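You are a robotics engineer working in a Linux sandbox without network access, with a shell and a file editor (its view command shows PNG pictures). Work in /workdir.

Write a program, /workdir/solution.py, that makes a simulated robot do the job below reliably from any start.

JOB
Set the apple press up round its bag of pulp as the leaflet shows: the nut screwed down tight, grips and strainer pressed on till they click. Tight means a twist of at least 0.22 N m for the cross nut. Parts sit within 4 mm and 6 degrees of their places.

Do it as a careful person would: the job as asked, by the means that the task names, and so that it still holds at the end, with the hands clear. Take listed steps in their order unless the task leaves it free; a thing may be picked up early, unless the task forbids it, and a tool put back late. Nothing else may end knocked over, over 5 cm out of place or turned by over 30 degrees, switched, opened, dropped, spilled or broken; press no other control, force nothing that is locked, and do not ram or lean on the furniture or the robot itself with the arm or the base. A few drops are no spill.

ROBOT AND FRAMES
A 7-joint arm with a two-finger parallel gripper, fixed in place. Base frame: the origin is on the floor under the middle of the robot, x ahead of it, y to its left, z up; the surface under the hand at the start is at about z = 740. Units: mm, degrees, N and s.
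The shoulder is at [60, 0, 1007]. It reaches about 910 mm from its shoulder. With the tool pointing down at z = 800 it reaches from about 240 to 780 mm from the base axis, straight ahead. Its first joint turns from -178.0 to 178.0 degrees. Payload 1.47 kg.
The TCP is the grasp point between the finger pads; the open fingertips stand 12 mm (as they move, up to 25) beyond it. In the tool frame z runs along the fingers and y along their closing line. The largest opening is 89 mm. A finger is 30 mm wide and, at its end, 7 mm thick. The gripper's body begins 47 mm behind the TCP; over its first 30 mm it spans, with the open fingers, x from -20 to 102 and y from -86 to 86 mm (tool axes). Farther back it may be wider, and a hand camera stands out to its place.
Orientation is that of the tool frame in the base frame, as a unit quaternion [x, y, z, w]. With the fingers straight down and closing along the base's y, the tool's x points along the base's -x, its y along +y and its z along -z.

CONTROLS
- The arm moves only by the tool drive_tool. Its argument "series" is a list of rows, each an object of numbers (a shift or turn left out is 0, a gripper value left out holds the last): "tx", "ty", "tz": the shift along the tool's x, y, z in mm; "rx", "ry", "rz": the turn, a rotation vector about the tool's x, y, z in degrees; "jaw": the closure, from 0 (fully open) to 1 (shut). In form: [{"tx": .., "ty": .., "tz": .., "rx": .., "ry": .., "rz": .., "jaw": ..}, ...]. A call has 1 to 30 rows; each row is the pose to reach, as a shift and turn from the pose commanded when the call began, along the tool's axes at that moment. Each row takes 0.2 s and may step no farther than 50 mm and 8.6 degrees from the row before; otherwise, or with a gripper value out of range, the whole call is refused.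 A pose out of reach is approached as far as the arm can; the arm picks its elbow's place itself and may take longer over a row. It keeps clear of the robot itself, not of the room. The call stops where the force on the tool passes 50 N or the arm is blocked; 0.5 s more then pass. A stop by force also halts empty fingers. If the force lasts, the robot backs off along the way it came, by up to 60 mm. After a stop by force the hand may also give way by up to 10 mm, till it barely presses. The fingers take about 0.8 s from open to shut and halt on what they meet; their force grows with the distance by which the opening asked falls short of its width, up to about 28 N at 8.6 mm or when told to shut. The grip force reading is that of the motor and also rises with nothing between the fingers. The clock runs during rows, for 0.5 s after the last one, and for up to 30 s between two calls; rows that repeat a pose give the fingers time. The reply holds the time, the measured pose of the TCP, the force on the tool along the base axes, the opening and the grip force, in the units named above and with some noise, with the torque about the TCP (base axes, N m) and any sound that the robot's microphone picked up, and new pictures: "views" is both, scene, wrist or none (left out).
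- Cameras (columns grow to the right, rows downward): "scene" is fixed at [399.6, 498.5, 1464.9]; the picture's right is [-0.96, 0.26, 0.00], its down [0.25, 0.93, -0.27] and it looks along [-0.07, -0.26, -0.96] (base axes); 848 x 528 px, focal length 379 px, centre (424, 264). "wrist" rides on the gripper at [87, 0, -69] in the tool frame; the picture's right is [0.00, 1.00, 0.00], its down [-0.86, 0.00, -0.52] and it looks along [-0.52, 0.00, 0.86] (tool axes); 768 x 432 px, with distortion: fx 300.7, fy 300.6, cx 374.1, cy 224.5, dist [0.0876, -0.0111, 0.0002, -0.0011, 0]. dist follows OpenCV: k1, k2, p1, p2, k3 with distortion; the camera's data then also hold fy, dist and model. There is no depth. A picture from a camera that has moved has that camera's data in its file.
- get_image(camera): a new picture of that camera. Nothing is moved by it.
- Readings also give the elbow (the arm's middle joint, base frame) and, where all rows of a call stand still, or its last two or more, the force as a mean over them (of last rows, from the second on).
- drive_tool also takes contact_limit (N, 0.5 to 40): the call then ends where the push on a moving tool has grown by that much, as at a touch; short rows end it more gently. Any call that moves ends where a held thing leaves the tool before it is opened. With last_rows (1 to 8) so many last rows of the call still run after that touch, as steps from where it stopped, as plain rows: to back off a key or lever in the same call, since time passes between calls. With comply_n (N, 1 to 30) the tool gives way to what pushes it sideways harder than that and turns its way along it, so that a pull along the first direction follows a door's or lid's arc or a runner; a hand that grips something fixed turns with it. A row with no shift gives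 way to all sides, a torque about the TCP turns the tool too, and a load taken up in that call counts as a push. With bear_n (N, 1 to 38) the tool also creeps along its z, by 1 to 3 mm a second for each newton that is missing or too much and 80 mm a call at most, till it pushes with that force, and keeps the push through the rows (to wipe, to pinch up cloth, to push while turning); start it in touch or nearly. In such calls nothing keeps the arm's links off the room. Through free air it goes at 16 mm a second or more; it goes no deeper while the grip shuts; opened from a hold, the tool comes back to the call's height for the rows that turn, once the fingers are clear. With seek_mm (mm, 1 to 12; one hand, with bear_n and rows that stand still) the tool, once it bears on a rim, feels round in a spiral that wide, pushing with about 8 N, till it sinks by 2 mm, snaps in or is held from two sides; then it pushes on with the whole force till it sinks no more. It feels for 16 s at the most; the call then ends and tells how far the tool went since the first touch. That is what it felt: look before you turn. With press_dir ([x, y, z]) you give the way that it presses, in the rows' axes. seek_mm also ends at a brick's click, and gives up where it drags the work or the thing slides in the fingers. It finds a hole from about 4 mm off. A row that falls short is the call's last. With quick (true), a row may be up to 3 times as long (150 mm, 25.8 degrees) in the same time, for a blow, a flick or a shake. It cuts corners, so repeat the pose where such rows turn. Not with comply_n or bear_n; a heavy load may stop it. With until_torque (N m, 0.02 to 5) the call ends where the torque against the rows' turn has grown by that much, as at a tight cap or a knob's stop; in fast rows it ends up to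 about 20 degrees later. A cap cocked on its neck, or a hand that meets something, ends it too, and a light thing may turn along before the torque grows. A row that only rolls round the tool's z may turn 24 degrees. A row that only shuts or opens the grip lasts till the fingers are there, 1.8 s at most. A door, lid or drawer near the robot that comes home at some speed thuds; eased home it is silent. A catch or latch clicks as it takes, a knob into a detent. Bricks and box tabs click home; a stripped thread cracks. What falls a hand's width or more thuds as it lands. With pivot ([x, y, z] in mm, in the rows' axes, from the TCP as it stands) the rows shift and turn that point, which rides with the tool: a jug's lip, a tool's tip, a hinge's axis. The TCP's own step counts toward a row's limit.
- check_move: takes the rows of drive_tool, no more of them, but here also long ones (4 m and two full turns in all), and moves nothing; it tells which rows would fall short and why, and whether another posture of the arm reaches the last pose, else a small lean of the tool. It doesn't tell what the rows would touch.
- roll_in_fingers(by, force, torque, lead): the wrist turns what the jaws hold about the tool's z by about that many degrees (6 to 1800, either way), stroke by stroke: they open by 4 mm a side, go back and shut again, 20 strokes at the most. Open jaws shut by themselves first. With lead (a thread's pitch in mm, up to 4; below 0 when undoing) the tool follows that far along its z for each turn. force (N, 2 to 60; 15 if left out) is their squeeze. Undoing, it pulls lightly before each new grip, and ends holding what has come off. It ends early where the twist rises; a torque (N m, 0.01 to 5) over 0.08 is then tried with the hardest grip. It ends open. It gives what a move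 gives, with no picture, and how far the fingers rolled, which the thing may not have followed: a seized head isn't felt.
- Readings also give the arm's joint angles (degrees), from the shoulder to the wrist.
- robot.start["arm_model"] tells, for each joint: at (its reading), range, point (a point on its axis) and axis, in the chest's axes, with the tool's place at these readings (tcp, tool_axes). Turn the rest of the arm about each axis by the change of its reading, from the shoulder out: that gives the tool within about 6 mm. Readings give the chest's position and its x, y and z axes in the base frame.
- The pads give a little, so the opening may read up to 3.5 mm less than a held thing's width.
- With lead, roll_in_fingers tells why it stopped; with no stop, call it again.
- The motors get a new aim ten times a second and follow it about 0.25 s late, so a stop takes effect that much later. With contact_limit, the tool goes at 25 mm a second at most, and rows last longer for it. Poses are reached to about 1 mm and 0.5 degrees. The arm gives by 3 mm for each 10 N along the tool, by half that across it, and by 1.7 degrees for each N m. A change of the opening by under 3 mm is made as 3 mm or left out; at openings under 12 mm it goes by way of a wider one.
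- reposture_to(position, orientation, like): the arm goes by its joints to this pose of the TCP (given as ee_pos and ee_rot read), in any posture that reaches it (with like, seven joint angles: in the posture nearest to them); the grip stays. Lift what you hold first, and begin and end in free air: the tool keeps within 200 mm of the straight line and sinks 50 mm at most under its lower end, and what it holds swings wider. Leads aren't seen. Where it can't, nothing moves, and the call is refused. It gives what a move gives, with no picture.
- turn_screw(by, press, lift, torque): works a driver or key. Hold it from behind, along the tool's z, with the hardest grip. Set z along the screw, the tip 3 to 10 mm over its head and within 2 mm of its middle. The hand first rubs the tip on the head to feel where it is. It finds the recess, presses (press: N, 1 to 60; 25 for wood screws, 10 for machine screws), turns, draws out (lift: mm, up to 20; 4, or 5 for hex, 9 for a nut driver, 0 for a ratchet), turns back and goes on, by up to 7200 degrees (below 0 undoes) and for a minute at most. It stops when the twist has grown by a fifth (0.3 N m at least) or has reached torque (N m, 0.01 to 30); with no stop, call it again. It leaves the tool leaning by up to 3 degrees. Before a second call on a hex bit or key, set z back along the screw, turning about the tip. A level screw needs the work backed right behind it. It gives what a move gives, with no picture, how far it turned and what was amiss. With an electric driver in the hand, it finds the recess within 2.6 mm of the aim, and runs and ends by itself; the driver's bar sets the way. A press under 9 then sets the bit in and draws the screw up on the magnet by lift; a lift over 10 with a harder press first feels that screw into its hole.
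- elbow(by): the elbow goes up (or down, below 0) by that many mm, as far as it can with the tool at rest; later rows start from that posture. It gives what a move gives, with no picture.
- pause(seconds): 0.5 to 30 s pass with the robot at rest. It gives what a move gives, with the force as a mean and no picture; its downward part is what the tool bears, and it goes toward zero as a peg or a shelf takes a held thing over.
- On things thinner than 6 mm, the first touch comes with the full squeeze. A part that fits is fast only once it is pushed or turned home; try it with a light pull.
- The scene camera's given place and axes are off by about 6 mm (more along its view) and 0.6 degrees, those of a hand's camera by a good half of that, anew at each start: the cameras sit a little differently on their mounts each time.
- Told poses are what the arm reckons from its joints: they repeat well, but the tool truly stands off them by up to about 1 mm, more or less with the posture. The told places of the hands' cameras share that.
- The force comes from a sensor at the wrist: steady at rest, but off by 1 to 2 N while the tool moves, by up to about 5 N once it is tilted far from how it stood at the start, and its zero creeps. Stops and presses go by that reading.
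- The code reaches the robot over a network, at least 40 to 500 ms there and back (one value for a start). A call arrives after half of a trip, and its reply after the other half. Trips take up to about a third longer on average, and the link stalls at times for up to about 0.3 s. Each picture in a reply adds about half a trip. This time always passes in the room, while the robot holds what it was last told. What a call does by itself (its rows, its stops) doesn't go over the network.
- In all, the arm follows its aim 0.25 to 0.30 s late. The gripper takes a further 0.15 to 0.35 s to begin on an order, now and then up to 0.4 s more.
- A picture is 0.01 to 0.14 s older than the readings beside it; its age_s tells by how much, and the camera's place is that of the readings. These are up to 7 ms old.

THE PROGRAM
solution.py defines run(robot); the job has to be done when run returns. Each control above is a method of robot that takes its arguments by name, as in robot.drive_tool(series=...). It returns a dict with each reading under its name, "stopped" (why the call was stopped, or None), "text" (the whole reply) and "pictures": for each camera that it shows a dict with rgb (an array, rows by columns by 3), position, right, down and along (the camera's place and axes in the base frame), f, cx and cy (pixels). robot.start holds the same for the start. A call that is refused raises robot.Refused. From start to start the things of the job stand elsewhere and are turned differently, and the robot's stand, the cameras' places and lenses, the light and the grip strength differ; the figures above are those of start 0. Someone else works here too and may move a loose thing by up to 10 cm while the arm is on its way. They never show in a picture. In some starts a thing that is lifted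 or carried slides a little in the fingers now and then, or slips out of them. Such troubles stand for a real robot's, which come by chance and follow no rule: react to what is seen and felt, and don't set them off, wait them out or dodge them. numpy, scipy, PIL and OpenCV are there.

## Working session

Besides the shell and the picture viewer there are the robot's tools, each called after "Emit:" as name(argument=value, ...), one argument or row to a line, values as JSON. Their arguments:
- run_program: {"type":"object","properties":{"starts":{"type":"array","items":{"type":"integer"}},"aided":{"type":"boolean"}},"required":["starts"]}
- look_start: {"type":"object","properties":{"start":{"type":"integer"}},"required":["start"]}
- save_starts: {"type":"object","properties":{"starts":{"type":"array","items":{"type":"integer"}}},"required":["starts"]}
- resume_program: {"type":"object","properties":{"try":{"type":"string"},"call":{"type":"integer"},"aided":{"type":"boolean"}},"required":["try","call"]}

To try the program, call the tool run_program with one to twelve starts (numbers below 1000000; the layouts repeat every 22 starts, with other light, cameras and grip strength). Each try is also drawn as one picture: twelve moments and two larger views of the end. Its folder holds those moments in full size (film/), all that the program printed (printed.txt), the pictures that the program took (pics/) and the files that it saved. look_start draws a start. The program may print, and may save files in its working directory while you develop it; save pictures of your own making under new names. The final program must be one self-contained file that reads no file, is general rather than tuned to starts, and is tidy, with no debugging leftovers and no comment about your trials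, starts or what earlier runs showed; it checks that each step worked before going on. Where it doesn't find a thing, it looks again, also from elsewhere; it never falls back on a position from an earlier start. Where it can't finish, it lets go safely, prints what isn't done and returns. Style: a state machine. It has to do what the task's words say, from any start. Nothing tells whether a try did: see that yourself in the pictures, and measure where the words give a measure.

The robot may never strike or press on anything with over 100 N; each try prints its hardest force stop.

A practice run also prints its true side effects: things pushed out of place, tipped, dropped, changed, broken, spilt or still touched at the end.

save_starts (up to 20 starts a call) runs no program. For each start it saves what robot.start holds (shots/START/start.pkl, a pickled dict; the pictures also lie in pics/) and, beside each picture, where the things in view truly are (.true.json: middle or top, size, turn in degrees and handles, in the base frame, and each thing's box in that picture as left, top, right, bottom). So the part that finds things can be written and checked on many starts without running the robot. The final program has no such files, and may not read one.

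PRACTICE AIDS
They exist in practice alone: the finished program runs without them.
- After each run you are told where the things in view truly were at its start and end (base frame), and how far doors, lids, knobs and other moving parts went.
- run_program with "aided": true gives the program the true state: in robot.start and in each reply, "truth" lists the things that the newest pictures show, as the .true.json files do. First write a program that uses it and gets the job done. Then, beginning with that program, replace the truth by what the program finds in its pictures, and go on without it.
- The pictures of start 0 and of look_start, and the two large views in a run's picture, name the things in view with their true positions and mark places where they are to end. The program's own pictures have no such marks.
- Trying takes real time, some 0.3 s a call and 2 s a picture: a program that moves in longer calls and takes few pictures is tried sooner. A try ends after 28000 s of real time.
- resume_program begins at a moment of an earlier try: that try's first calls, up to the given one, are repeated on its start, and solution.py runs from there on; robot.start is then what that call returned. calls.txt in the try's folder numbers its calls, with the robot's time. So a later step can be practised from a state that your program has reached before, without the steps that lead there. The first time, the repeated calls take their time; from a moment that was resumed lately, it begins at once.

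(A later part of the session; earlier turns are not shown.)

```bash
cd /workdir; cat src/a_geometry.py src/b_parts.py
```

```text
"""Sets the apple press up round its bag of pulp, in the leaflet's order.

Lengths are in mm and angles in degrees; a pose is a 4 x 4 matrix in the base frame.
"""
import itertools

import cv2
import numpy as np
from scipy.spatial import ConvexHull
from scipy.spatial.transform import Rotation

BENCH_Z = 740.0
BENCH, WOOD, RED, GREEN, YELLOW, BLUE, DARK, WHITE, CLOTH, STEEL = range(10)


class Trouble(Exception):
    """A step didn't go as it should."""


# ---------------------------------------------------------------- poses

def shift(x=0.0, y=0.0, z=0.0):
    T = np.eye(4)
    T[:3, 3] = x, y, z
    return T


def turn(x=0.0, y=0.0, z=0.0):
    """The pose of a rotation vector."""
    T = np.eye(4)
    T[:3, :3] = cv2.Rodrigues(np.radians([x, y, z]))[0]
    return T


def nudge(v):
    return shift(*v[:3]) @ turn(*v[3:6])


def about(point, motion):
    """The motion, made about this point."""
    return shift(*point) @ motion @ shift(*-np.asarray(point))


def inverse(T):
    out = np.eye(4)
    out[:3, :3] = T[:3, :3].T
    out[:3, 3] = -T[:3, :3].T @ T[:3, 3]
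    return out


def apply(T, points):
    return np.asarray(points, float) @ T[:3, :3].T + T[:3, 3]


def as_vector(T):
    """The shift and rotation vector that nudge() turns into T."""
    return np.r_[T[:3, 3], Rotation.from_matrix(T[:3, :3]).as_rotvec(degrees=True)]


def length(v):
    return np.linalg.norm(v, axis=-1)


def unit(v):
    return v / np.maximum(length(v), 1e-9)[..., None]


def wrap(angle):
    return (angle + 180.0) % 360.0 - 180.0


def bearing(v):
    return np.degrees(np.arctan2(v[1], v[0]))


def angle_between(a, b):
    return np.degrees(np.arccos(np.clip(unit(a) @ unit(b), -1, 1)))


def blend(A, B, share):
    """The pose that share of the way from A to B."""
    return A @ nudge(as_vector(inverse(A) @ B) * share)


# ---------------------------------------------------------------- shapes

def arc(radius, first=0.0, last=360.0, centre=(0.0, 0.0)):
    count = int(np.ceil(abs(last - first) / np.clip(55 / np.sqrt(radius), 5, 20)))
    a = np.radians(np.linspace(first, last, count + 1))
    return np.c_[np.cos(a), np.sin(a)] * radius + centre


def level(outline, z):
    return np.c_[outline, np.full(len(outline), float(z))]


def prism(outline, low, high):
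    return np.r_[level(outline, low), level(outline, high)]


def box(xs, ys, zs):
    return np.array(list(itertools.product(xs, ys, zs)), float)


def lathe(*rings, centre=(0.0, 0.0)):
    """A convex turned body from (radius, height) pairs."""
    angles = np.radians(np.arange(0.5, 24, 1 if rings[0][0] < 20 else 0.5) * 15)
    circle = np.c_[np.cos(angles), np.sin(angles)]
    return np.vstack([level(circle * radius + centre, z) for radius, z in rings])


def sector(inner, outer, first, last, low, high):
    return prism(np.r_[arc(outer, first, last), arc(inner, first, last)[[0, -1]]], low, high)


def centroid(hull):
    inside = hull.points.mean(0)
    cones = hull.points[hull.simplices] - inside
    return inside + np.average(cones.sum(1) / 4, 0, np.abs(np.linalg.det(cones)))


class Shape:
    """A rigid thing made of convex solids, each (corners, colour), and of marks on its faces,
    each (line, normal).  It knows its edges, what it hides and how far points are from it."""

    def __init__(self, solids, marks=(), step=3.0):
        hulls = [ConvexHull(corners) for corners, _ in solids]
        faces = [np.unique(hull.equations.round(5) + 0.0, axis=0) for hull in hulls]
        self.solids = [(hull.points[hull.vertices], colour) for hull, (_, colour) in zip(hulls, solids)]
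        self.planes = np.vstack(faces).astype(np.float32)
        self.firsts = np.cumsum([0] + [len(f) for f in faces[:-1]])
        self.palette = sorted({colour for _, colour in solids} - {STEEL}) or [STEEL]
        self.corners = np.vstack([corners for corners, _ in self.solids])
        self.low, self.high = self.corners.min(0), self.corners.max(0)
        self.middle = (self.low + self.high) / 2
        self.radius = length(self.corners - self.middle).max()
        self.hull = ConvexHull(self.corners).equations
        self.balance = np.average([centroid(hull) for hull in hulls], 0, [hull.volume for hull in hulls])
        edges = [edge for hull, (_, colour) in zip(hulls, solids) for edge in self._edges(hull, colour)]
        edges += [(a, b, normal, normal, -1, True) for line, normal in marks for a, b in zip(line, line[1:])]
        self._sample(edges, step)

    @staticmethod
    def _edges(hull, colour):
        for i, (triangle, neighbours) in enumerate(zip(hull.simplices, hull.neighbors)):
            for k, j in enumerate(neighbours):
                one, other = hull.equations[i, :3], hull.equations[j, :3]
                if i < j and one @ other < 0.99995:
                    a, b = hull.points[np.delete(triangle, k)]
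                    yield a, b, one, other, colour, one @ other < 0.6

    def _sample(self, edges, step):
        rows = []
        for a, b, one, other, colour, sharp in edges:
            count = max(1, int(round(length(b - a) / step)))
            for share in (np.arange(count) + 0.5) / count:
                rows.append(np.r_[a + (b - a) * share, unit(b - a), one, other, colour, sharp])
        rows = np.array(rows)
        point, one, other = rows[:, 0:3], rows[:, 6:9], rows[:, 9:12]
        cosine = (one * other).sum(1, keepdims=True)
        bare = np.ones(len(rows), bool)
        for normal, away in ((one, other), (other, one)):
            bare &= self.distance(point + 0.2 * normal - 0.3 * unit(away - cosine * normal)) > 0
        rows = rows[bare]
        self.points, self.tangents = rows[:, 0:3], rows[:, 3:6]
        self.normals = rows[:, 6:12].reshape(-1, 2, 3)
        self.colours, self.sharp = rows[:, 12].astype(int), rows[:, 13] > 0

    def distance(self, points):
        """A lower bound of each point's distance; below 0 inside."""
        height = points.astype(np.float32) @ self.planes[:, :3].T + self.planes[:, 3]
        return np.maximum.reduceat(height, self.firsts, axis=1).min(1)

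    def first_hit(self, eye, points):
        """For the rays from the eye through the points: the share of the way at which each
        meets the shape (infinite if it doesn't), and the colour that it meets."""
        height = self.planes[:, :3] @ eye.astype(np.float32) + self.planes[:, 3]
        slope = (points - eye).astype(np.float32) @ self.planes[:, :3].T
        slope[slope == 0] = 1e-9
        share = -height / slope
        enter = np.maximum.reduceat(np.where(slope < 0, share, 0), self.firsts, axis=1)
        leave = np.minimum.reduceat(np.where(slope > 0, share, np.inf), self.firsts, axis=1)
        enter[enter >= leave] = np.inf
        return enter.min(1), np.array([colour for _, colour in self.solids])[enter.argmin(1)]


# ---------------------------------------------------------------- the press and its parts
# A part's origin lies in its underside as assembled.  The press's origin is on the bench
# under the spindle, with the spout toward -x.

UP = np.array([0.0, 0.0, 1.0])
TRAY_Z, BAG_Z, SPINDLE_Z = 70.0, 150.0, 282.0
CRIB, PIN_Y, PEG_X, HUB_RADIUS, OUTLET_X, DISH_X = 38.0, 100.0, 58.0, 15.0, -138.7, -164.0


def ring(radius, z, centre=(0.0, 0.0), normal=UP):
    return level(arc(radius, centre=centre), z), normal


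def press_shape():
    tray, rim = (TRAY_Z - 6, TRAY_Z), (TRAY_Z - 6, TRAY_Z + 12)
    solids = [(prism(arc(116.7), *tray), WHITE),
              (prism(arc(68), TRAY_Z, BAG_Z - 2), CLOTH),
              (box((-162, -110), (-25, 25), tray), WHITE),
              (box((-162, -159), (-25, 25), rim), WHITE),
              (box((-112.7, -108.7), (-33.7, 33.7), (0, 6)), DARK)]
    solids += [(sector(114, 117, a, a + 10.6, *rim), WHITE) for a in np.arange(32) * 10.5 - 168]
    marks = [ring(6.8, TRAY_Z, (OUTLET_X, 0))]
    for side, colour in ((1, GREEN), (-1, RED)):
        solids += [(box((-162, -113), (22 * side, 25 * side), rim), WHITE),
                   (box((-200, -110), (29.7 * side, 33.7 * side), (0, 6)), DARK),
                   (prism(arc(8.5, centre=(0, PIN_Y * side)), TRAY_Z, TRAY_Z + 20), WHITE)]
        marks.append(ring(5.2, TRAY_Z + 20, (0, PIN_Y * side)))
        solids += [(sector(89.4, 100.2, a, a + 10, TRAY_Z - 1, TRAY_Z + 0.4) * [side, side, 1], colour)
                   for a in range(-60, 60, 10)]
    return Shape(solids, marks, step=5)


def feet_shape():
    return Shape([(apply(turn(z=a), corners), DARK) for a in (45, 135, 225, 315)
                  for corners in (box((112, 152), (-13, 13), (0, 10)), box((90, 128), (-8, 8), (5, 64)))], step=8)


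def basket_shape(colour, lug_top):
    solids = [(sector(76.7, 84, 16.3 * k - 6.6, 16.3 * k + 6.6, 0, 105), WOOD) for k in range(-5, 6)]
    solids.append((box((71, 80), (-6.3, 6.3), (0, 105)), WOOD))
    solids += [(sector(84, 86, a, a + 11, low, low + 21), colour)
               for a in range(-88, 88, 11) for low in (15.5, 65.5)]
    marks = []
    for side in (1, -1):
        web = np.array([[4, 85.5], [22, 82.5], [6.8, 104.2], [4, 100]]) * [1, side]
        solids += [(lathe((8, lug_top - 10), (8, lug_top), centre=(0, PIN_Y * side)), colour),
                   (prism(web, lug_top - 10, lug_top), colour)]
        marks.append(ring(5.0, lug_top, (0, PIN_Y * side)))
    return Shape(solids, marks, step=4)


def notched_bar(reach, low, high, underneath):
    """The solids and marks of a bar along x with two bevelled notches on top, and maybe underneath."""
    bevel, depth, half = 1.2, 4.0, (-11, 11)
    inner, outer, foot = CRIB - 11.5, CRIB + 11.5, low + bevel * underneath
    solids = [box((-reach, reach), half, (low + depth * underneath, high - depth))]
    solids += [np.r_[box((a, b), half, (foot, high - bevel)), box((a + bevel, b - bevel), half, (low, high))]
               for a, b in ((-reach, -outer), (-inner, inner), (outer, reach))]
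    marks = []
    for side, (x, out) in itertools.product((1, -1), ((reach, 1), (outer, -1), (inner, 1))):
        base = (x + 0.05 * out, (foot if x == reach else high - depth) + 0.05, (out, 0, 0.5 * (x < reach)))
        for at, z, normal in ((x - bevel * out, high, UP), (x, high - bevel, (out, 0, 0.4)), base):
            marks.append((box((side * at,), half, (z,)), unit(np.multiply(normal, (side, 1, 1)))))
    return [(corners, WOOD) for corners in solids], marks


def half_plate_shape():
    batten, (solids, marks) = shift(CRIB) @ turn(z=90), notched_bar(55, 13.55, 36, False)
    solids = [(apply(batten, corners), WOOD) for corners, _ in solids] + [(box((7.3, 69.1), (-9, 9), (0, 13.6)), WOOD)]
    solids += [(prism(np.r_[arc(74.4, 6.0, 89.3), [[0.9, 7.8]]] * [1, side], 0, 13.6), WOOD) for side in (1, -1)]
    return Shape(solids, [(apply(batten, line), batten[:3, :3] @ normal) for line, normal in marks])


def nut_shape():
    bar = np.r_[box((-68.6, 68.6), (-7.6, 7.6), (9.5, 17.8)), box((-68.6, 68.6), (-6.2, 6.2), (8.1, 19.2))]
    solids, marks = [(lathe((HUB_RADIUS, 0), (HUB_RADIUS, 24)), DARK), (bar, DARK)], [ring(6.6, 24), ring(6.6, 0, normal=-UP)]
    for centre in ((-PEG_X, 0), (PEG_X, 0)):
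        solids.append((lathe((4.9, 18), (4.9, 37.8), (3.7, 39.8), centre=centre), STEEL))
        marks.append(ring(3.7, 39.9, centre))
    return Shape(solids, marks, step=2)


def dish_shape():
    angles = np.radians([90 * corner + a for corner in range(4) for a in (0.1, 30, 60, 89.9)])
    outward = np.c_[np.cos(angles), np.sin(angles)]
    profile = ((7.5, 0), (9.5, 2), (9.5, 42.9), (8.4, 44), (7.9, 44), (6.7, 42.8), (6.7, 3))
    ribs = np.stack([level(np.sign(outward) * [40.5, 18.5] + radius * outward, z) for radius, z in profile], 1)
    walls = [np.r_[one, other] for one, other in zip(ribs, np.roll(ribs, 1, 0))]
    return Shape([(corners, BLUE) for corners in (prism(ribs[:, 0, :2], 0, 3), *walls)])


FEET = feet_shape()
RACK_HOLES, RACK_SEATS = (-55.0, 0.0, 55.0), {"pin": 4.0, "strainer": 31.0}
SHAPES = {
    "green half": basket_shape(GREEN, 76.0),
    "red half": basket_shape(RED, 86.8),
    "pin": Shape([(lathe((3.1, 0), (3.1, 80)), STEEL), (lathe((7.9, 79), (7.9, 97)), YELLOW),
                  (lathe((9.4, 96), (9.4, 100.5), (8, 102)), YELLOW)], step=2),
    "half plate": half_plate_shape(),
    "block": Shape(*notched_bar(60, 0, 24, True)),
    "thrust plate": Shape([(lathe((52, 0), (52, 7.8)), RED), (lathe((16.8, 7), (16.8, 26)), RED)],
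                          [ring(7, 26), ring(7, 0, normal=-UP)]),
    "nut": nut_shape(),
    "grip": Shape([(lathe((12, 0), (12, 36), (10.5, 41), (6, 44)), YELLOW)], [ring(5.2, 0, normal=-UP)], step=2),
    "dish": dish_shape(),
    "strainer": Shape([(lathe((6.6, 0), (6.6, 13)), STEEL), (lathe((13.8, 12), (13.8, 36.5), (8, 41)), STEEL)], step=2),
    "rack": Shape([(box((-80, 80), (-18, 18), (0, 43)), WOOD)]),
    "press": press_shape(),
    "spindle": Shape([(lathe((5.8, BAG_Z - 3), (5.8, SPINDLE_Z - 2), (4, SPINDLE_Z)), STEEL)], step=2),
}


def grounded(shape, down):
    """The pose in which a shape touches a level at z = 0 with this direction of it down."""
    pose = np.eye(4)
    pose[:3, :3] = Rotation.align_vectors([-UP], [down])[0].as_matrix()
    return shift(*-apply(pose, shape.middle)[:2], -apply(pose, shape.corners)[:, 2].min()) @ pose


def resting(shape, down):
    """The pose into which a shape rolls on a level at z = 0, if it is let go with this direction down."""
    down, hull = unit(np.array(down, float)), shape.hull
    for _ in range(250):
        lever = shape.corners[(shape.corners @ down).argmax()] - shape.balance
        down = unit(down - 0.01 * unit(lever - (lever @ down) * down))
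    return grounded(shape, hull[(hull[:, :3] @ down).argmax(), :3])


# The sides on which a part may lie, the likely ones first.
BASKET_SIDES = [-UP, (1, 0, 0), (-1, 0, 0), UP]
SIDES = {"green half": BASKET_SIDES, "red half": BASKET_SIDES, "half plate": [-UP, UP, (-1, 0, 0.1)],
         "block": [-UP, (1, 0, 0), (0, 1, 0)], "thrust plate": [-UP, UP], "nut": [-UP, (0, 1, 0), UP],
         "grip": [-UP, (1, 0, 0), UP], "dish": [-UP, (1, 0, 0), (0, 1, 0), UP], "pin": [(1, 0, 0)], "strainer": [(1, 0, 0), UP]}
USUAL_SIDES = {"nut": 2, "grip": 2, "pin": 0, "strainer": 0}
RESTS = {kind: [resting(SHAPES[kind], side) for side in sides] for kind, sides in SIDES.items()}
RESTS.update({kind: [np.eye(4)] for kind in ("rack", "press")})


class Thing:
    """A thing of the job and where it is; it unpacks as (shape, pose).  Once it is part of
    the assembly, its seat is where it is meant to be in the press's frame."""

    def __init__(self, kind, pose):
        self.kind, self.shape, self.pose, self.seat = kind, SHAPES[kind], pose, np.eye(4)

    def __iter__(self):
        return iter((self.shape, self.pose))

    @property
    def centre(self):
        return apply(self.pose, self.shape.middle)


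# ---------------------------------------------------------------- the hand

MAX_OPENING = 89.0


def fingertip(opening):
    """How far the fingertips stand beyond the TCP."""
    return float(np.interp(opening, [0, 18, 27, 40, 54, 71, 89], [23.9, 24.8, 24.8, 23.9, 21.9, 18.1, 12]))


HAND = Shape([(np.r_[box((-20, 30), (-48, 48), (-47,)), box((-25, 31), (-52, 52), (-75, -100)),
                     box((-38, 38), (-50, 50), (-135, -160))], WHITE),
              (box((-39, 39), (-54, 39), (-160, -205)), WHITE),
              (box((-59, -24), (-26, 26), (-82, -124)), DARK),
              (apply(shift(93, 0, -79) @ turn(y=-31), box((-15, 15), (-15, 15), (-14, 8))), DARK),
              (np.r_[box((36, 44), (-7, 7), (-120, -132)), box((80, 92), (-7, 7), (-82, -92))], DARK)], step=8)
# An open finger's outline as the hand camera sees it: lines with y counted from the pad, and the way out across each.
FINGER_OUTLINE = [((-14.2, 0, -22), (-14.2, 0, 5), (-1.5, 0, 0)), ((-9, 0, 11), (9, 0, 11), (0, -1, 0)),
                  ((14, 3.3, 12.3), (14, 6.3, 12.3), (0.9, 0, 0.5)), ((15, 7.8, 9), (15, 7.8, -3), (0, 1, 0)),
                  ((14, 9.55, -8), (14, 9.6, -24), (0, 1, 0))]
FINGER_SHAPES = {}


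def finger_shape(opening):
    opening = int(round(opening))
    if opening not in FINGER_SHAPES:
        gap, tip, solids = opening / 2, fingertip(opening), []
        for side in (1, -1):
            def span(near, far):
                return side * (gap + near), side * (gap + far)
            solids += [(box((-15, 15), span(0, 7), (tip, tip - 38)), DARK),
                       (np.r_[box((-9, 9), span(6, 11), (tip - 6, tip - 30)),
                              box((-12, 12), span(6, 19), (tip - 36, tip - 50))], DARK),
                       (np.r_[box((-15, 15), span(2, 24), (tip - 42, tip - 50)),
                              box((-15, 15), span(-8, 47 - 0.05 * opening), (tip - 68, tip - 84))], DARK)]
        FINGER_SHAPES[opening] = Shape(solids, step=4)
    return FINGER_SHAPES[opening]
```

```bash
cd /workdir; cat src/c_pictures.py
```

```text
# ---------------------------------------------------------------- pictures

# Each colour is a stretch of (log red/green, log blue/green), taken from the bench's own, and a spread.
HUES = [(BENCH, (0.0, 0.0), (0.02, 0.02), 0.04), (WOOD, (0.33, -0.16), (0.47, -0.34), 0.065),
        (RED, (0.75, 0.12), (1.9, 0.0), 0.12), (GREEN, (-0.32, -0.26), (-0.75, -0.48), 0.08),
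        (YELLOW, (0.22, -0.58), (0.5, -1.6), 0.11), (BLUE, (0.02, 0.42), (-0.55, 0.75), 0.08),
        (WHITE, (0.12, 0.21), (0.19, 0.07), 0.045), (CLOTH, (0.23, -0.03), (0.255, -0.09), 0.025)]
FINGERS_IN_VIEW = (0.0, 38.0, 104.0)


class Camera:
    """What is learnt of a camera: how it truly sits against its told pose, and how the bench looks in it."""

    def __init__(self):
        self.mount = np.eye(4)
        self.bench = np.array([-0.15, -0.17, 4.95])

    def colours(self, rgb):
        """Each pixel's colour class."""
        logs = np.log(cv2.GaussianBlur(rgb, (0, 0), 0.7) + 8)
        tone = np.dstack([logs[..., 0] - logs[..., 1], logs[..., 2] - logs[..., 1], logs[..., 1]])
        red, blue = tone[..., 0], tone[..., 1]
        greenish = (np.abs(red + blue + 0.34) < 0.13) & (np.abs(red - blue) < 0.25) & (tone[..., 2] > 4.0)
        if greenish.mean() > 0.06:
            self.bench = np.median(tone[greenish], axis=0)
        tone -= self.bench.astype(np.float32)
        misfits = []
        for _, one, other, spread in HUES:
            span, off = np.float32(np.subtract(other, one)), tone[..., :2] - np.float32(one)
            misfits.append(length(off - np.clip(off @ span / (span @ span), 0, 1)[..., None] * span) / spread)
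        colours = np.array([hue[0] for hue in HUES], np.uint8)[np.argmin(misfits, axis=0)]
        colours[(colours == WHITE) & (tone[..., 2] < -0.2)] = DARK
        colours[(rgb[..., 0] > 245) & (tone[..., 1] < -0.1) & (colours != YELLOW)] = WOOD
        return colours


class Picture:
    def __init__(self, data, camera):
        self.rgb = np.asarray(data["rgb"], np.float32)
        self.camera, self.fingers = camera, []
        self.colours = camera.colours(self.rgb)
        self.told = shift(*data["position"])
        self.told[:3, :3] = Rotation.from_matrix(np.c_[data["right"], data["down"], data["along"]]).as_matrix()
        self.focal = np.array([data["f"], data.get("fy", data["f"])])
        self.centre = np.array([data["cx"], data["cy"]])
        self.lens = np.array(data.get("dist", np.zeros(5)), float)
        self.size = np.array(self.rgb.shape[1::-1])
        self.masks = {}

    @property
    def pose(self):
        return self.told @ self.camera.mount

    def mask(self, colours):
        """1 where the picture has one of the colours; steel may look white or dark."""
        key = frozenset(colours) | ({WHITE, DARK} if STEEL in colours else set())
        if key not in self.masks:
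            self.masks[key] = cv2.GaussianBlur(np.isin(self.colours, list(key)).astype(np.float32), (0, 0), 0.7)
        return self.masks[key]

    def project(self, points):
        """Where points of the base frame show; far outside the picture for those that can't."""
        local = apply(inverse(self.pose), points)
        depth = np.maximum(local[..., 2], 1.0)
        x, y = local[..., 0] / depth, local[..., 1] / depth
        k1, k2, p1, p2, k3 = self.lens
        r2 = np.minimum(x * x + y * y, 4.0)
        grow, near = 1 + r2 * (k1 + r2 * (k2 + r2 * k3)), r2 < 4.0
        bent = np.stack([x * grow + near * (2 * p1 * x * y + p2 * (r2 + 2 * x * x)),
                         y * grow + near * (p1 * (r2 + 2 * y * y) + 2 * p2 * x * y)], -1)
        return np.where(local[..., 2:] > 1.0, bent * self.focal + self.centre, -1e4)

    def holds(self, pixels, margin=2):
        return ((pixels >= margin) & (pixels <= self.size - 1 - margin)).all(-1)

    def on_level(self, pixels, z):
        """The points at height z that show at these pixels."""
        matrix = np.array([[self.focal[0], 0, self.centre[0]], [0, self.focal[1], self.centre[1]], [0, 0, 1]])
        flat = cv2.undistortPoints(np.asarray(pixels, float).reshape(-1, 1, 2), matrix, self.lens)
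        rays, eye = level(flat.reshape(-1, 2), 1) @ self.pose[:3, :3].T, self.pose[:3, 3]
        return eye + rays * ((z - eye[2]) / np.minimum(rays[:, 2], -1e-3))[:, None]

    def uncovered(self, things):
        """1 where none of the things, each (shape, pose), nor the fingers cover the picture."""
        free = np.ones(self.rgb.shape[:2], np.uint8)
        for shape, pose in [*things, *self.fingers]:
            for corners, _ in shape.solids:
                pixels = self.project(apply(pose, corners))
                pixels = pixels[self.holds(pixels, -900)]
                if len(pixels) > 2:
                    cv2.fillConvexPoly(free, cv2.convexHull(pixels.round().astype(np.int32)), 0)
        return cv2.erode(free, np.ones((5, 5), np.uint8)).astype(np.float32)


def sample(image, pixels):
    """The image's values at a two-dimensional array of pixel places."""
    return cv2.remap(image, np.ascontiguousarray(pixels, np.float32), None, cv2.INTER_LINEAR)


class Edges:
    """The edges of a shape that a picture can show past other things, each (shape, pose)."""

    def __init__(self, picture, shape, pose, others=()):
        self.picture, eye = picture, picture.pose[:3, 3]
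        local_eye = apply(inverse(pose), eye)
        facing = np.einsum("nkj,nj->nk", shape.normals, unit(local_eye - shape.points))
        outline = (facing.min(1) <= 0) & (facing.max(1) > 0)
        index = np.flatnonzero(outline | shape.sharp & (facing.min(1) > 0.2))
        index = index[picture.holds(picture.project(apply(pose, shape.points[index])), 4)]
        outward = np.cross(shape.tangents[index], shape.points[index] - local_eye)
        outward = unit(outward * np.sign((outward * shape.normals[index].sum(1)).sum(1) + 1e-9)[:, None])
        beside = outline[index] * 2.5 * length(shape.points[index] - local_eye) / picture.focal[0]
        lifted = shape.points[index] + 0.3 * unit(shape.normals[index].sum(1)) + outward * beside[:, None]
        share, behind = np.full(len(index), np.inf), np.full(len(index), BENCH)
        for screen, place in [(shape, pose), *picture.fingers, *others]:
            back = inverse(place)
            origin, targets = apply(back, eye), apply(back @ pose, lifted)
            near = length(np.cross(unit(targets - origin), screen.middle - origin)) < screen.radius
            near = np.flatnonzero(near & (share >= 1))
            if len(near):
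                met, colour = screen.first_hit(origin, targets[near])
                nearer = met < share[near]
                share[near[nearer]], behind[near[nearer]] = met[nearer], colour[nearer]
        seen = share >= 1
        index = index[seen]
        self.points, self.colours = shape.points[index], shape.colours[index]
        self.pixels = picture.project(apply(pose, self.points))
        along = unit(picture.project(apply(pose, self.points + 0.5 * shape.tangents[index])) - self.pixels)
        self.normals = along[:, ::-1] * [1, -1]
        moved = picture.project(apply(pose, self.points + 0.5 * outward[seen])) - self.pixels
        self.normals[(self.normals * moved).sum(1) < 0] *= -1
        self.outline = outline[index]
        self.standing_out = self.outline & np.isin(self.colours, shape.palette) & ~np.isin(behind[seen], shape.palette)
        self.palette = shape.palette

    def profiles(self, image, offsets):
        """The image along each normal, smoothed a little along the edge."""
        line = self.pixels[:, None] + self.normals[:, None] * offsets[None, :, None]
        side = (self.normals[:, ::-1] * [1, -1])[:, None]
        return sum(sample(image, line + k * side) for k in (-1, 0, 1)) / 3

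    def by_colour(self, reach):
        """How far along each normal the shape's colours end, and where that is found."""
        offsets = np.arange(-reach - 2.0, reach + 2.01)
        values = self.profiles(self.picture.mask(self.palette), offsets)
        off, found = best_peaks(values[:, :-2] - values[:, 2:], offsets[1:-1], reach, 0.3)
        return off, found & self.standing_out

    def by_contrast(self, reach):
        """How far along each normal the picture has an edge, and where one is found."""
        offsets = np.arange(-reach - 1.0, reach + 1.01, 0.5)
        values = self.profiles(self.picture.rgb, offsets)
        return best_peaks(length(values[:, 3:] - values[:, :-3]), (offsets[3:] + offsets[:-3]) / 2, reach, 12.0)

    def outline_marks(self):
        """Per outline point: 1 if the shape's colour is inside it and not outside, else less."""
        if not self.standing_out.any():
            return np.zeros(0)
        inside, outside = self.profiles(self.picture.mask(self.palette), np.array([-2.0, 2.5]))[self.standing_out].T
        return inside * (1 - outside)


def best_peaks(strength, offsets, reach, floor):
    """Per row, the offset of the peak that is strongest for its distance, and whether there is one."""
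    middle = strength[:, 1:-1]
    peak = (middle >= strength[:, :-2]) & (middle > strength[:, 2:]) & (middle > floor)
    merit = peak * np.sqrt(np.abs(middle)) * np.exp(-(offsets[1:-1] / reach) ** 2)
    k, rows = merit.argmax(1) + 1, np.arange(len(strength))
    before, at, after = strength[rows, k - 1], strength[rows, k], strength[rows, k + 1]
    fine = 0.5 * (after - before) / np.maximum(2 * at - before - after, 1e-6)
    return offsets[k] + np.clip(fine, -0.5, 0.5) * (offsets[1] - offsets[0]), peak.any(1)


COARSE = ((Edges.by_colour, 12), (Edges.by_colour, 7), (Edges.by_colour, 4))
WIDE = ((Edges.by_contrast, 6), (Edges.by_contrast, 4))
FINE = ((Edges.by_contrast, 3), (Edges.by_contrast, 2), (Edges.by_contrast, 1.5))


def sight_fingers(pictures, tool, opening):
    """Shifts the camera's mount till the open fingers, dark in all the pictures, show where they are.
    The tool's pose is that of the last picture."""
    picture, grey = pictures[-1], np.median([picture.rgb.mean(2) for picture in pictures], axis=0).astype(np.float32)
    rows = np.array([np.r_[point + [0, opening / 2, 0], outward] for a, b, outward in FINGER_OUTLINE
                     for point in np.linspace(a, b, 3 + int(length(np.subtract(a, b)) / 1.5))])
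    rows = np.r_[rows, rows * [1, -1, 1, 1, -1, 1]]
    points, outward = apply(tool, rows[:, :3]), rows[:, 3:] @ tool[:3, :3].T
    for step, count in ((1.0, 8), (0.4, 4), (0.1, 5), (0.03, 4)):
        steps = step * np.arange(-count, count + 1)
        shifts = box(steps, steps, 2 * steps)
        moved, across = points - (shifts @ picture.pose[:3, :3].T)[:, None], max(step, 0.4) * outward
        contrast = sample(grey, picture.project(moved + across)) - sample(grey, picture.project(moved - across))
        picture.camera.mount = picture.camera.mount @ shift(*shifts[np.sqrt(np.maximum(contrast, 0) + 2).sum(1).argmax()])


def fit(things, pictures, spread, frame, rounds, others=(), camera=None):
    """The rigid motion that lays the things' edges on those in the pictures.  It is sought in the given frame,
    with the spreads as its likely size.  With a camera, the turn of its mount about the fingers is fitted too."""
    spread = np.r_[spread, (0.3, 0.3, 0.3) if camera else ()]
    free, x = np.flatnonzero(spread), np.zeros(len(spread))
    mount = camera.mount if camera else None

    def motion(values):
        if camera:
            camera.mount = mount @ about(FINGERS_IN_VIEW, turn(*values[6:]))
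        return frame @ nudge(values) @ inverse(frame)

    def misses(values):
        moved = motion(values)
        return np.concatenate([((picture.project(apply(moved, points)) - targets) * normals).sum(1)
                               for picture, points, targets, normals in pairs])

    for search, reach in rounds:
        pairs, moved = [], motion(x)
        placed = [(shape, moved @ pose) for shape, pose in things]
        for picture, (k, (shape, pose)) in itertools.product(pictures, enumerate(things)):
            edges = Edges(picture, *placed[k], [*placed[:k], *placed[k + 1:], *others])
            if len(edges.points):
                off, found = search(edges, reach)
                targets = edges.pixels + edges.normals * off[:, None]
                pairs.append((picture, apply(pose, edges.points[found]), targets[found], edges.normals[found]))
        if sum(len(pair[1]) for pair in pairs) < 10:
            break
        miss = misses(x)
        slopes = np.array([(misses(x + 0.01 * np.eye(len(x))[k]) - miss) / 0.01 for k in free]).T
        step, prior = np.zeros(len(free)), 1 / spread[free] ** 2
        for scale in (0.6, 0.4, 0.3, 0.25, 0.25):
            weight = 0.3 / (1 + ((miss + slopes @ step) / (scale * reach)) ** 2)
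            step = -np.linalg.solve(slopes.T @ (slopes * weight[:, None]) + np.diag(prior),
                                    slopes.T @ (weight * miss) + prior * x[free])
        x[free] += step
    return motion(x)


def centre_of(shape, pose):
    return apply(pose, shape.middle)


def refine(shape, pose, pictures, spread, rounds, others=()):
    """The pose fitted to the pictures; the spreads are along and about the base's axes."""
    return fit([(shape, pose)], pictures, spread, shift(*centre_of(shape, pose)), rounds, others) @ pose


def likeness(shape, pose, pictures, others=()):
    """The share of the shape's outline that the pictures' colours bear out."""
    marks = np.concatenate([Edges(picture, shape, pose, others).outline_marks() for picture in pictures])
    return marks.sum() / (len(marks) + 4)


def support(shape, pose, pictures, others=()):
    """The share of the shape's visible edges that lie on an edge in the pictures."""
    total = count = 0
    for picture in pictures:
        edges = Edges(picture, shape, pose, others)
        if len(edges.points):
            off, found = edges.by_contrast(2)
            total, count = total + (found * np.exp(-(off / 1.2) ** 2)).sum(), count + len(off)
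    return total / (count + 4)
```

```bash
cd /workdir; cat src/d_finding.py src/e_arm.py
```

```text
# ---------------------------------------------------------------- finding things

ON_BENCH = np.array([8.0, 8.0, 0.5, 0.3, 0.3, 8.0])
NEARLY = np.array([2.0, 2.0, 0.5, 0.3, 0.3, 2.0])
SLIGHTLY = np.array([1.5, 1.5, 0.0, 0.0, 0.0, 0.7])
LOOSE = np.array([3.0, 3.0, 2.0, 3.0, 3.0, 4.0])
STOCK = {"green half": 1, "red half": 1, "rack": 1, "half plate": 2, "block": 6, "thrust plate": 1, "dish": 1,
         "nut": 1, "pin": 2, "strainer": 1, "grip": 2}
SHINY = ("nut", "strainer")  # These take on the colours round them.


class TopView:
    """Pictures laid over each other as seen from above, in a window of a frame on the bench."""
    CELL = 3.0

    def __init__(self, pictures, frame, low, high, known=()):
        self.pictures, self.frame, self.layers = pictures, frame, {}
        self.grid = np.dstack(np.meshgrid(*[np.arange(a, b, self.CELL) for a, b in zip(low, high)]))
        self.free = [picture.uncovered(known) for picture in pictures]
        bench, seen = self.views(BENCH, 0.0)
        self.bare = 2 * (bench * seen).max(0) - seen.max(0)

    def views(self, colour, z):
        """For each picture: where the level z shows this colour, and where it shows at all."""
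        points = apply(self.frame, np.dstack([self.grid, np.full(self.grid.shape[:2], z)]))
        places = [picture.project(points) for picture in self.pictures]
        return (np.array([sample(picture.mask([colour]), at) for picture, at in zip(self.pictures, places)]),
                np.array([sample(free, at) for free, at in zip(self.free, places)]))

    def share(self, colour, z):
        """How well the pictures agree on a colour at a level."""
        if (colour, z) not in self.layers:
            shown, seen = self.views(colour, z)
            self.layers[colour, z] = (shown * seen).sum(0) / (seen.sum(0) + 0.2)
        return self.layers[colour, z]

    def largest_patch(self, cells, narrowest):
        """The places of the largest patch of these cells, without its narrow parts."""
        size = int(narrowest / self.CELL)
        cells = cv2.morphologyEx(cells.astype(np.uint8), cv2.MORPH_OPEN, np.ones((size, size), np.uint8))
        count, labels, stats, _ = cv2.connectedComponentsWithStats(cells)
        return self.grid[labels == (1 + stats[1:, cv2.CC_STAT_AREA].argmax() if count > 1 else -1)]

    def stencils(self, shape, rest):
        """Pairs of a layer and the stencil that a shape in this resting pose would fill in it."""
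        count = int(shape.radius / self.CELL) + 6
        side = np.arange(-count, count + 1) * self.CELL
        floor = level(np.dstack(np.meshgrid(side, side)).reshape(-1, 2), 0)
        share, colours = shape.first_hit(apply(inverse(rest), 8000 * UP), apply(inverse(rest), floor))
        heights = np.where(share < 1, 8000 * (1 - share), -1).reshape(len(side), -1)
        colours, covered = colours.reshape(heights.shape), heights > 0
        bands = np.floor((heights.max() - heights) / max(7, heights.max() / 8))
        groups = [covered & (colours == colour) & (bands == band) for colour in shape.palette for band in range(9)]
        groups = [group for group in groups if group.sum() > 0.025 * covered.sum()]
        total = sum(np.sqrt(group.sum()) for group in groups)
        pairs = [(self.share(colours[group][0], round(heights[group].mean())), group / np.sqrt(group.sum()) / total)
                 for group in groups]
        away = cv2.distanceTransform((~covered).astype(np.uint8), cv2.DIST_L2, 3) * self.CELL
        rim = (away > 3) & (away < 13)
        return pairs + [(self.bare, 0.25 * (rim / rim.sum() - covered / covered.sum()))]

    def guesses(self, shape, rest, count):
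        """The likeliest poses of a shape that rests so, best first."""
        pairs = self.stencils(shape, rest)
        size = len(pairs[0][1])
        yaws = np.arange(0, 360, np.clip(np.degrees(6 / shape.radius), 4, 12))
        scores = np.zeros((len(yaws), *self.bare.shape), np.float32)
        for score, yaw in zip(scores, yaws):
            spin = cv2.getRotationMatrix2D((size // 2, size // 2), -yaw, 1)
            for layer, stencil in pairs:
                score += cv2.filter2D(layer, -1, cv2.warpAffine(stencil.astype(np.float32), spin, (size, size)),
                                      borderType=cv2.BORDER_CONSTANT)
        poses, top = [], scores.max()
        while len(poses) < count and scores.max() > max(0.6 * top, 0.4):
            k, row, column = np.unravel_index(scores.argmax(), scores.shape)
            poses.append(self.frame @ shift(*self.grid[row, column]) @ turn(z=yaws[k]) @ rest)
            near = length(self.grid - self.grid[row, column]) < max(16, 0.5 * shape.radius)
            scores[:, near] *= (np.abs(wrap(2 * (yaws - yaws[k]))) > 60)[:, None]
        return poses


def nearest(pictures, point, count=4):
    """The pictures that show a point best."""
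    def cost(picture):
        pixel = picture.project(point)
        return length(picture.pose[:3, 3] - point) + 0.4 * length(pixel - picture.centre) + 1e3 * ~picture.holds(pixel)
    return sorted(pictures, key=cost)[:count]


def overlap(thing, other):
    """Whether two things reach well into each other."""
    if thing.kind in RACK_SEATS and getattr(other, "kind", None) == "rack":
        return False
    for (shape, pose), (body, place) in ((thing, other), (other, thing)):
        cores = [0.5 * (corners + corners.mean(0)) for corners, _ in shape.solids]
        if (body.distance(apply(inverse(place) @ pose, np.vstack(cores))) < -2.5).mean() > 0.06:
            return True
    return False


def in_view(thing, picture, others):
    """Whether a picture has most of a thing in it, unhidden."""
    corners = apply(thing.pose, 0.8 * thing.shape.corners + 0.2 * thing.shape.middle)
    seen, eye = picture.holds(picture.project(corners), 10), picture.pose[:3, 3]
    for shape, pose in [*picture.fingers, *others]:
        seen &= shape.first_hit(apply(inverse(pose), eye), apply(inverse(pose), corners))[0] >= 1
    return seen.mean() > 0.6


def rate(thing, pictures, others):
    """How well the pictures' colours and edges bear a thing out, from 0 to 1."""
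    edges = support(*thing, pictures, others)
    return max(np.sqrt(likeness(*thing, pictures, others) * edges), 0.9 * edges if thing.kind in SHINY else edges - 0.2)


def best_fit(kind, guess, pictures, others, spread=ON_BENCH):
    """A rating and a thing: the guess, or the guess turned end for end, fitted to the pictures."""
    centre = centre_of(SHAPES[kind], guess)
    pictures, rated = nearest(pictures, centre), []
    flips = (0, 180) if kind in ("grip", "strainer", "nut") and abs(guess[2, 2]) < 0.7 else (0,)
    for flip, first in itertools.product(flips, (COARSE, WIDE) if kind in SHINY else (COARSE,)):
        pose = about(centre, turn(z=flip)) @ guess
        thing = Thing(kind, refine(SHAPES[kind], pose, pictures, spread, first + FINE, others))
        rated.append((rate(thing, pictures, others), thing))
    return max(rated, key=lambda pair: pair[0])


class Site:
    """What is known of the bench: the press, what stands round it, and where the parts are."""
    LIKELY = 0.42

    def __init__(self, press, pictures, shoulder):
        self.press, self.spindle, self.loose, self.fitted = press, Thing("spindle", press.pose), [], []
        self.fixtures = [(FEET, press.pose)]
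        view = TopView(pictures, press.pose, (-700, -850), (700, 850), self.assembly)
        bench = view.largest_patch(view.bare > 0.5, 15)
        if len(bench) < 5000:
            raise Trouble("the bench isn't in view")
        self.low, self.high = np.percentile(bench, [0.2, 99.8], axis=0)
        inside = ((view.grid > self.low) & (view.grid < self.high)).all(-1)
        hidden = view.largest_patch(inside & (view.bare < -0.5), 130)
        if len(hidden):
            foot = hidden[ConvexHull(hidden).vertices]
            leaflet = np.r_[level(foot, 0), level(foot + [140, 0], 270)]
            self.fixtures.append((Shape([(leaflet, WHITE)], step=12), press.pose))
        (front, right), (back, left) = self.low, self.high
        walls = [box((back, back + 300), (-900, 900), (0, 900)), box((-900, 900), (left, left + 300), (0, 900)),
                 box((front, back), (right - 400, right - 130), (0, 300))]
        self.bounds = [(Shape([(wall, WHITE)], step=100), press.pose) for wall in walls]
        self.bounds.append((Shape([(lathe((75, -400), (75, 60)), WHITE)], step=20), shift(*shoulder)))

    @property
    def bench_z(self):
        return self.press.pose[2, 3]

    @property
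    def assembly(self):
        return [self.press, self.spindle, *self.fitted]

    def things(self, *but):
        return [thing for thing in [*self.assembly, *self.loose, *self.fixtures] if not any(thing is b for b in but)]

    def on_press(self, part):
        """Whether a part lies on the press or in the dish's guide rather than free on the bench."""
        x, y, z = apply(inverse(self.press.pose), part.centre)
        return np.hypot(x, y) < 160 and z > 60 or part.kind == "dish" and np.hypot(x - DISH_X, y) < 15

    def settled(self, part):
        """The pose in which a part that was let go over the bench comes to rest; its own if it is on something else."""
        if self.on_press(part) or any(thing.kind == "rack" and gap(part, thing) < 1 for thing in self.loose):
            return part.pose
        rest = resting(part.shape, -part.pose[2, :3])
        spin = part.pose[:3, :3] @ rest[:3, :3].T
        return shift(*part.centre[:2], self.bench_z) @ turn(z=bearing(spin[:2, 0] + [spin[1, 1], -spin[0, 1]])) @ rest

    def refresh(self, things, picture, drift):
        """Measures anew those of these things that a picture shows well: a part may shift as the next goes on."""
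        for thing in things:
            others, before = [(shape, drift @ pose) for shape, pose in self.things(thing)], drift @ thing.pose
            pose = refine(thing.shape, before, [picture], SLIGHTLY, WIDE[1:] + FINE, others)
            least = max(0.4, support(thing.shape, before, [picture], others) - 0.02)
            if len(Edges(picture, thing.shape, pose, others).points) > 30 and support(thing.shape, pose, [picture], others) > least:
                thing.pose = inverse(drift) @ pose

    def find_again(self, part, picture):
        """Measures a part on the bench anew, where it was or, if it has been moved, near by.  Gives its rating."""
        others = self.things(part)
        rated = [best_fit(part.kind, part.pose, [picture], others)]
        rest = resting(part.shape, -part.pose[2, :3])
        if rated[0][0] < 0.65 and part.kind not in RACK_SEATS:
            middle = apply(inverse(self.press.pose), part.centre)[:2]
            view = TopView([picture], self.press.pose, middle - 200, middle + 200, others)
            for guess in view.guesses(part.shape, rest, 2):
                rating, thing = best_fit(part.kind, guess, [picture], others)
                rated.append((rating - 0.1 - any(overlap(thing, other) for other in others), thing))
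        rating, seen = max(rated, key=lambda pair: pair[0])
        part.pose = seen.pose
        return rating

    def missing(self, kind):
        return STOCK[kind] - sum(thing.kind == kind for thing in self.loose + self.fitted)

    def review(self, pictures, around):
        """Forgets the loose things near a point that the pictures should show and don't.  True if there are any."""
        gone = []
        for thing in self.loose:
            others = self.things(thing)
            clear = [picture for picture in pictures if length(thing.centre - around) < 220 and in_view(thing, picture, others)]
            if clear and thing.kind != "rack" and best_fit(thing.kind, thing.pose, clear, others, NEARLY)[0] < 0.6 * self.LIKELY:
                gone.append(thing)
        self.loose = [thing for thing in self.loose if thing not in gone]
        return bool(gone)

    def search(self, kinds, pictures, around=None, every_side=False):
        """Looks in the pictures for missing things of these kinds, all over the bench or around a point."""
        low, high = self.low, self.high
        if around is not None:
            middle = apply(inverse(self.press.pose), around)[:2]
            low, high = np.maximum(low, middle - 240), np.minimum(high, middle + 240)
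        for kind in kinds:
            if not self.missing(kind) or (high - low).min() < 30:
                continue
            view = TopView(pictures, self.press.pose, low, high, self.things())
            rests = RESTS[kind] if every_side else RESTS[kind][:USUAL_SIDES.get(kind, 1)]
            guesses = [pose for rest in rests for pose in view.guesses(SHAPES[kind], rest, 2 * self.missing(kind) + 2)]
            guesses += [rack.pose @ shift(x, 0, RACK_SEATS[kind]) for rack in self.loose for x in RACK_HOLES
                        if rack.kind == "rack" and kind in RACK_SEATS]
            self.adopt(kind, guesses, pictures, ON_BENCH)

    def adopt(self, kind, guesses, pictures, spread):
        """Takes those guesses of missing things that the pictures bear out best."""
        known = self.things()
        rated = sorted((best_fit(kind, pose, pictures, known, spread) for pose in guesses), key=lambda pair: -pair[0])
        for rating, thing in rated:
            if rating > self.LIKELY and self.missing(kind) and not any(overlap(thing, other) for other in self.things()):
                self.loose.append(thing)


# ---------------------------------------------------------------- the arm

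def tool_down(heading, pitch=0.0):
    """The fingers down, the hand camera looking toward the heading; a pitch lifts the camera over them."""
    return turn(z=heading) @ turn(y=pitch + 180)


CAMERA_AT, CAMERA_VIEW = np.array([87.0, 0.0, -69.0]), np.array([-0.5175, 0.0, 0.8557])


def viewpoint(target, heading, pitch, distance):
    """The tool pose from which the hand camera looks at the target."""
    return shift(*target) @ tool_down(heading, pitch) @ shift(*-(CAMERA_AT + distance * CAMERA_VIEW))


class Kinematics:
    """The arm's joints, kept to the posture with the elbow up in the plane of the reach."""
    MOVING = [0, 1, 3, 4, 5, 6]
    MAST = np.array([-110.0, 160.0])

    def __init__(self, start):
        model, chest = start["arm_model"], shift(*start["chest position"])
        chest[:3, :3] = np.transpose(start["chest axes"])
        self.at, self.range = np.array(model["at"]), np.array(model["range"])
        self.points = apply(chest, model["point"])
        self.axes = unit(np.array(model["axis"]) @ chest[:3, :3].T)
        tool = shift(*model["tcp"])
        tool[:3, :3] = Rotation.from_matrix(np.transpose(model["tool_axes"])).as_matrix()
        self.tool, self.shoulder = chest @ tool, self.points[1]
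        self.crosses = [np.cross(np.eye(3), axis) for axis in self.axes]

    def forward(self, joints):
        """For rows of joint angles: the tool's poses and the joints' points and axes."""
        angles = np.radians(np.atleast_2d(joints) - self.at)
        R, p = np.tile(np.eye(3), (len(angles), 1, 1)), np.zeros((len(angles), 3))
        points, axes = [], []
        for angle, point, axis, K in zip(angles.T, self.points, self.axes, self.crosses):
            points.append(R @ point + p)
            axes.append(R @ axis)
            R = R @ (np.eye(3) + np.sin(angle)[:, None, None] * K + (1 - np.cos(angle))[:, None, None] * (K @ K))
            p = points[-1] - R @ point
        poses = np.tile(np.eye(4), (len(angles), 1, 1))
        poses[:, :3, :3], poses[:, :3, 3] = R, p
        return poses @ self.tool, np.stack(points, 1), np.stack(axes, 1)

    def solve(self, poses):
        """Joint angles for tool poses, and which of the poses the arm reaches with ease."""
        poses = np.reshape(poses, (-1, 4, 4))
        wrists = poses[:, :3, 3] - 247 * poses[:, :3, 2] - self.shoulder
        joints = np.tile([0.0, 15.0, 0.0, 85.0, 0.0, 75.0, 0.0], (len(poses), 1))
        joints[:, 0] = bearing(wrists.T)
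        joints[:, 6] = joints[:, 0] + 270 - bearing(poses[:, :3, 1].T)
        for _ in range(22):
            reached, points, axes = self.forward(joints)
            twist = Rotation.from_matrix(poses[:, :3, :3] @ reached[:, :3, :3].transpose(0, 2, 1)).as_rotvec()
            error = np.c_[poses[:, :3, 3] - reached[:, :3, 3], 300 * twist]
            slopes = np.concatenate([np.cross(axes, reached[:, None, :3, 3] - points), 300 * axes], 2)[:, self.MOVING]
            normal = slopes @ slopes.transpose(0, 2, 1) + 30 * np.eye(6)
            step = np.degrees(np.linalg.solve(normal, slopes @ error[:, :, None])[:, :, 0])
            joints[:, self.MOVING] += step / np.maximum(1, np.abs(step).max(1, keepdims=True) / 20)
            joints[:, 3] = np.maximum(joints[:, 3], 22)
        joints[:, [0, 4, 6]] = wrap(joints[:, [0, 4, 6]])
        inside = ((joints > self.range[:, 0] + 4) & (joints < self.range[:, 1] - 4)).all(1)
        inside &= length(points[:, [3, 5], :2] - self.MAST).min(1) > 130
        return joints, inside & (length(error) < 0.5) & (joints[:, 3] > 26) & (joints[:, 5] > -40)

    def strain(self, joints):
        """A cost that grows toward the joints' ends, a stretched arm and a straight wrist."""
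        room = np.minimum(joints - self.range[:, 0], self.range[:, 1] - joints).min(-1)
        return (np.clip(1 - room / 30, 0, 1) + np.clip((40 - joints[..., 3]) / 18, 0, 1)
                + np.clip((35 - joints[..., 5]) / 20, 0, 1.5) + np.abs(joints[..., 6]) / 400)

    def links(self, joints):
        """Balls that hold the arm from its elbow to its wrist: their centres and radii."""
        _, points, axes = self.forward(joints)
        elbow, wrist, last = points[0, 3], points[0, 5], points[0, 6]
        forearm = [wrist - axes[0, 4] * back for back in (0, 55, 110, 165, 220, 280)]
        return np.array([elbow, *forearm, last - 70 * axes[0, 6], (wrist + last) / 2]), \
            np.array([85, 62, 58, 55, 55, 60, 70, 42, 50])


class Arm:
    """Drives the tool to poses of the base frame and keeps the latest readings."""
    ROW_KEYS = ("tx", "ty", "tz", "rx", "ry", "rz")

    def __init__(self, robot):
        self.robot, self.kinematics, self.camera = robot, Kinematics(robot.start), Camera()
        self.heard = ""
        self.note(robot.start)
        self.aim = self.pose
        self.camera_at = inverse(self.pose) @ Picture(robot.start["pictures"]["wrist"], self.camera).told

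    def note(self, reply):
        self.stopped = reply.get("stopped")
        self.heard += str(reply.get("heard", ""))
        self.pose = shift(*reply["ee_pos"])
        self.pose[:3, :3] = Rotation.from_quat(reply["ee_rot"]).as_matrix()
        self.joints = np.array(reply["joint angles"], float)
        self.force, self.torque = np.array(reply["wrist_force"]), np.array(reply["torque"])
        self.opening = reply["width"]

    def drive(self, poses, opening=None, **options):
        """Goes through the poses, one a row.  True if it got to the last."""
        for first in range(0, len(poses), 30):
            part = poses[first:first + 30]
            rows = [dict(zip(self.ROW_KEYS, map(float, as_vector(inverse(self.aim) @ pose)))) for pose in part]
            if opening is not None:
                rows[0]["jaw"] = float(np.clip(1 - opening / MAX_OPENING, 0, 1))
            self.note(self.robot.drive_tool(series=rows, **options))
            if self.stopped:
                self.aim = self.pose
                return False
            self.aim = part[-1]
        return True

    def line(self, goal, step=30.0, start=None):
        """Rows from the commanded pose, or another start, straight to the goal."""
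        start = self.aim if start is None else start
        change = as_vector(inverse(start) @ goal)
        count = int(np.ceil(max(length(change[:3]) / step, length(change[3:]) / 6, 1)))
        return [blend(start, goal, k / count) for k in range(1, count + 1)]

    def move(self, goal, step=30.0, **options):
        return self.drive(self.line(goal, step), **options)

    def settle(self, goal, within=0.4):
        """A move in free air that is repeated till the measured pose is at the goal."""
        self.drive(self.line(goal, 15) + [goal])
        for _ in range(2):
            miss = as_vector(inverse(goal) @ self.pose)
            if self.stopped or length(miss[:3]) < within and length(miss[3:]) < within:
                break
            self.aim = blend(self.aim, self.pose, 0.8)
            self.drive(self.line(goal) + [goal])

    def bear(self, poses, force, **options):
        """Goes through the poses while pressing straight down with a force."""
        if len(poses):
            self.drive(poses, bear_n=force, press_dir=(-self.aim[2, :3]).tolist(), **options)
            self.aim = self.pose

    def set_opening(self, opening):
        self.drive([self.aim], opening)

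    def rest(self, seconds=0.5):
        self.note(self.robot.pause(seconds=seconds))

    def reposture(self, goal, joints):
        """Goes to a pose by the joints.  False if the robot finds no way."""
        try:
            self.note(self.robot.reposture_to(position=goal[:3, 3].tolist(), like=[float(j) for j in joints],
                                              orientation=Rotation.from_matrix(goal[:3, :3]).as_quat().tolist()))
        except self.robot.Refused:
            return False
        self.aim = self.pose
        return True

    def swing(self, goal):
        """Goes to a pose high over the bench, in legs, and ends with the elbow up."""
        (first, last), _ = self.kinematics.solve([self.aim, goal])
        first[6] = self.joints[6] + wrap(first[6] - self.joints[6])
        legs = np.linspace(first, last, 2 + int(abs(last[0] - first[0]) / 75))
        for begin, end in zip(legs, legs[1:]):
            way = list(self.kinematics.forward(np.linspace(begin, end, 2 + int(np.abs(end - begin).sum() / 7)))[0])
            if not self.reposture(way[-1], end):
                if self.move(way[0]) and self.drive(way):
                    self.reposture(way[-1], end)
            if self.stopped:
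                raise Trouble("the arm was stopped on its way")

    def ascent(self, pose, height, is_clear):
        """Poses that rise from a pose to a height, drawn in or out where the reach asks for it and the way is clear."""
        inward = (self.kinematics.shoulder - pose[:3, 3]) * [1, 1, 0]
        rise = max(height - pose[2, 3], 0)
        rises, pulls = np.r_[np.linspace(0, rise, 2 + int(rise / 45)), rise], np.arange(-240, 401, 20)
        grid = np.array([[shift(*unit(inward) * pull + UP * z) @ pose for pull in pulls] for z in rises])
        joints, reached = self.kinematics.solve(grid)
        cost = np.abs(pulls) + 1e4 * ~reached.reshape(len(rises), -1)
        cost += 1e3 * (joints[:, 3].reshape(cost.shape) < np.minimum(26 + rises / 12, 45)[:, None])
        cost[-1] += 1e3 * (joints[-len(pulls):, 1] < -26)
        way = [pose]
        for poses, order in zip(grid[1:], np.argsort(cost[1:])):
            way.append(next(poses[k] for k in order if pulls[k] == 0
                            or all(is_clear(blend(way[-1], poses[k], share)) for share in (1, 0.7, 0.4))))
        return way

    def follow(self, poses, opening=None):
        """Goes through poses in free air."""
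        rows, last = [], self.aim
        for pose in poses:
            if np.abs(pose - last).max() > 0.01:
                rows += self.line(pose, 48, start=last)
            last = pose
        if not self.drive(rows + [last], opening):
            raise Trouble("the arm was stopped on its way")

    def travel(self, goal, height, is_clear, opening=None):
        """Goes up to a height, over and down to the goal."""
        if self.aim[2, 3] < height - 10:
            self.follow(self.ascent(self.aim, height, is_clear))
        way = self.ascent(goal, height, is_clear)[::-1]
        self.swing(way[0])
        self.follow(way, opening)

    def look(self):
        picture = Picture(self.robot.get_image(camera="wrist")["pictures"]["wrist"], self.camera)
        self.pose = picture.told @ inverse(self.camera_at)
        picture.fingers = [(finger_shape(self.opening), self.pose)]
        return picture
```

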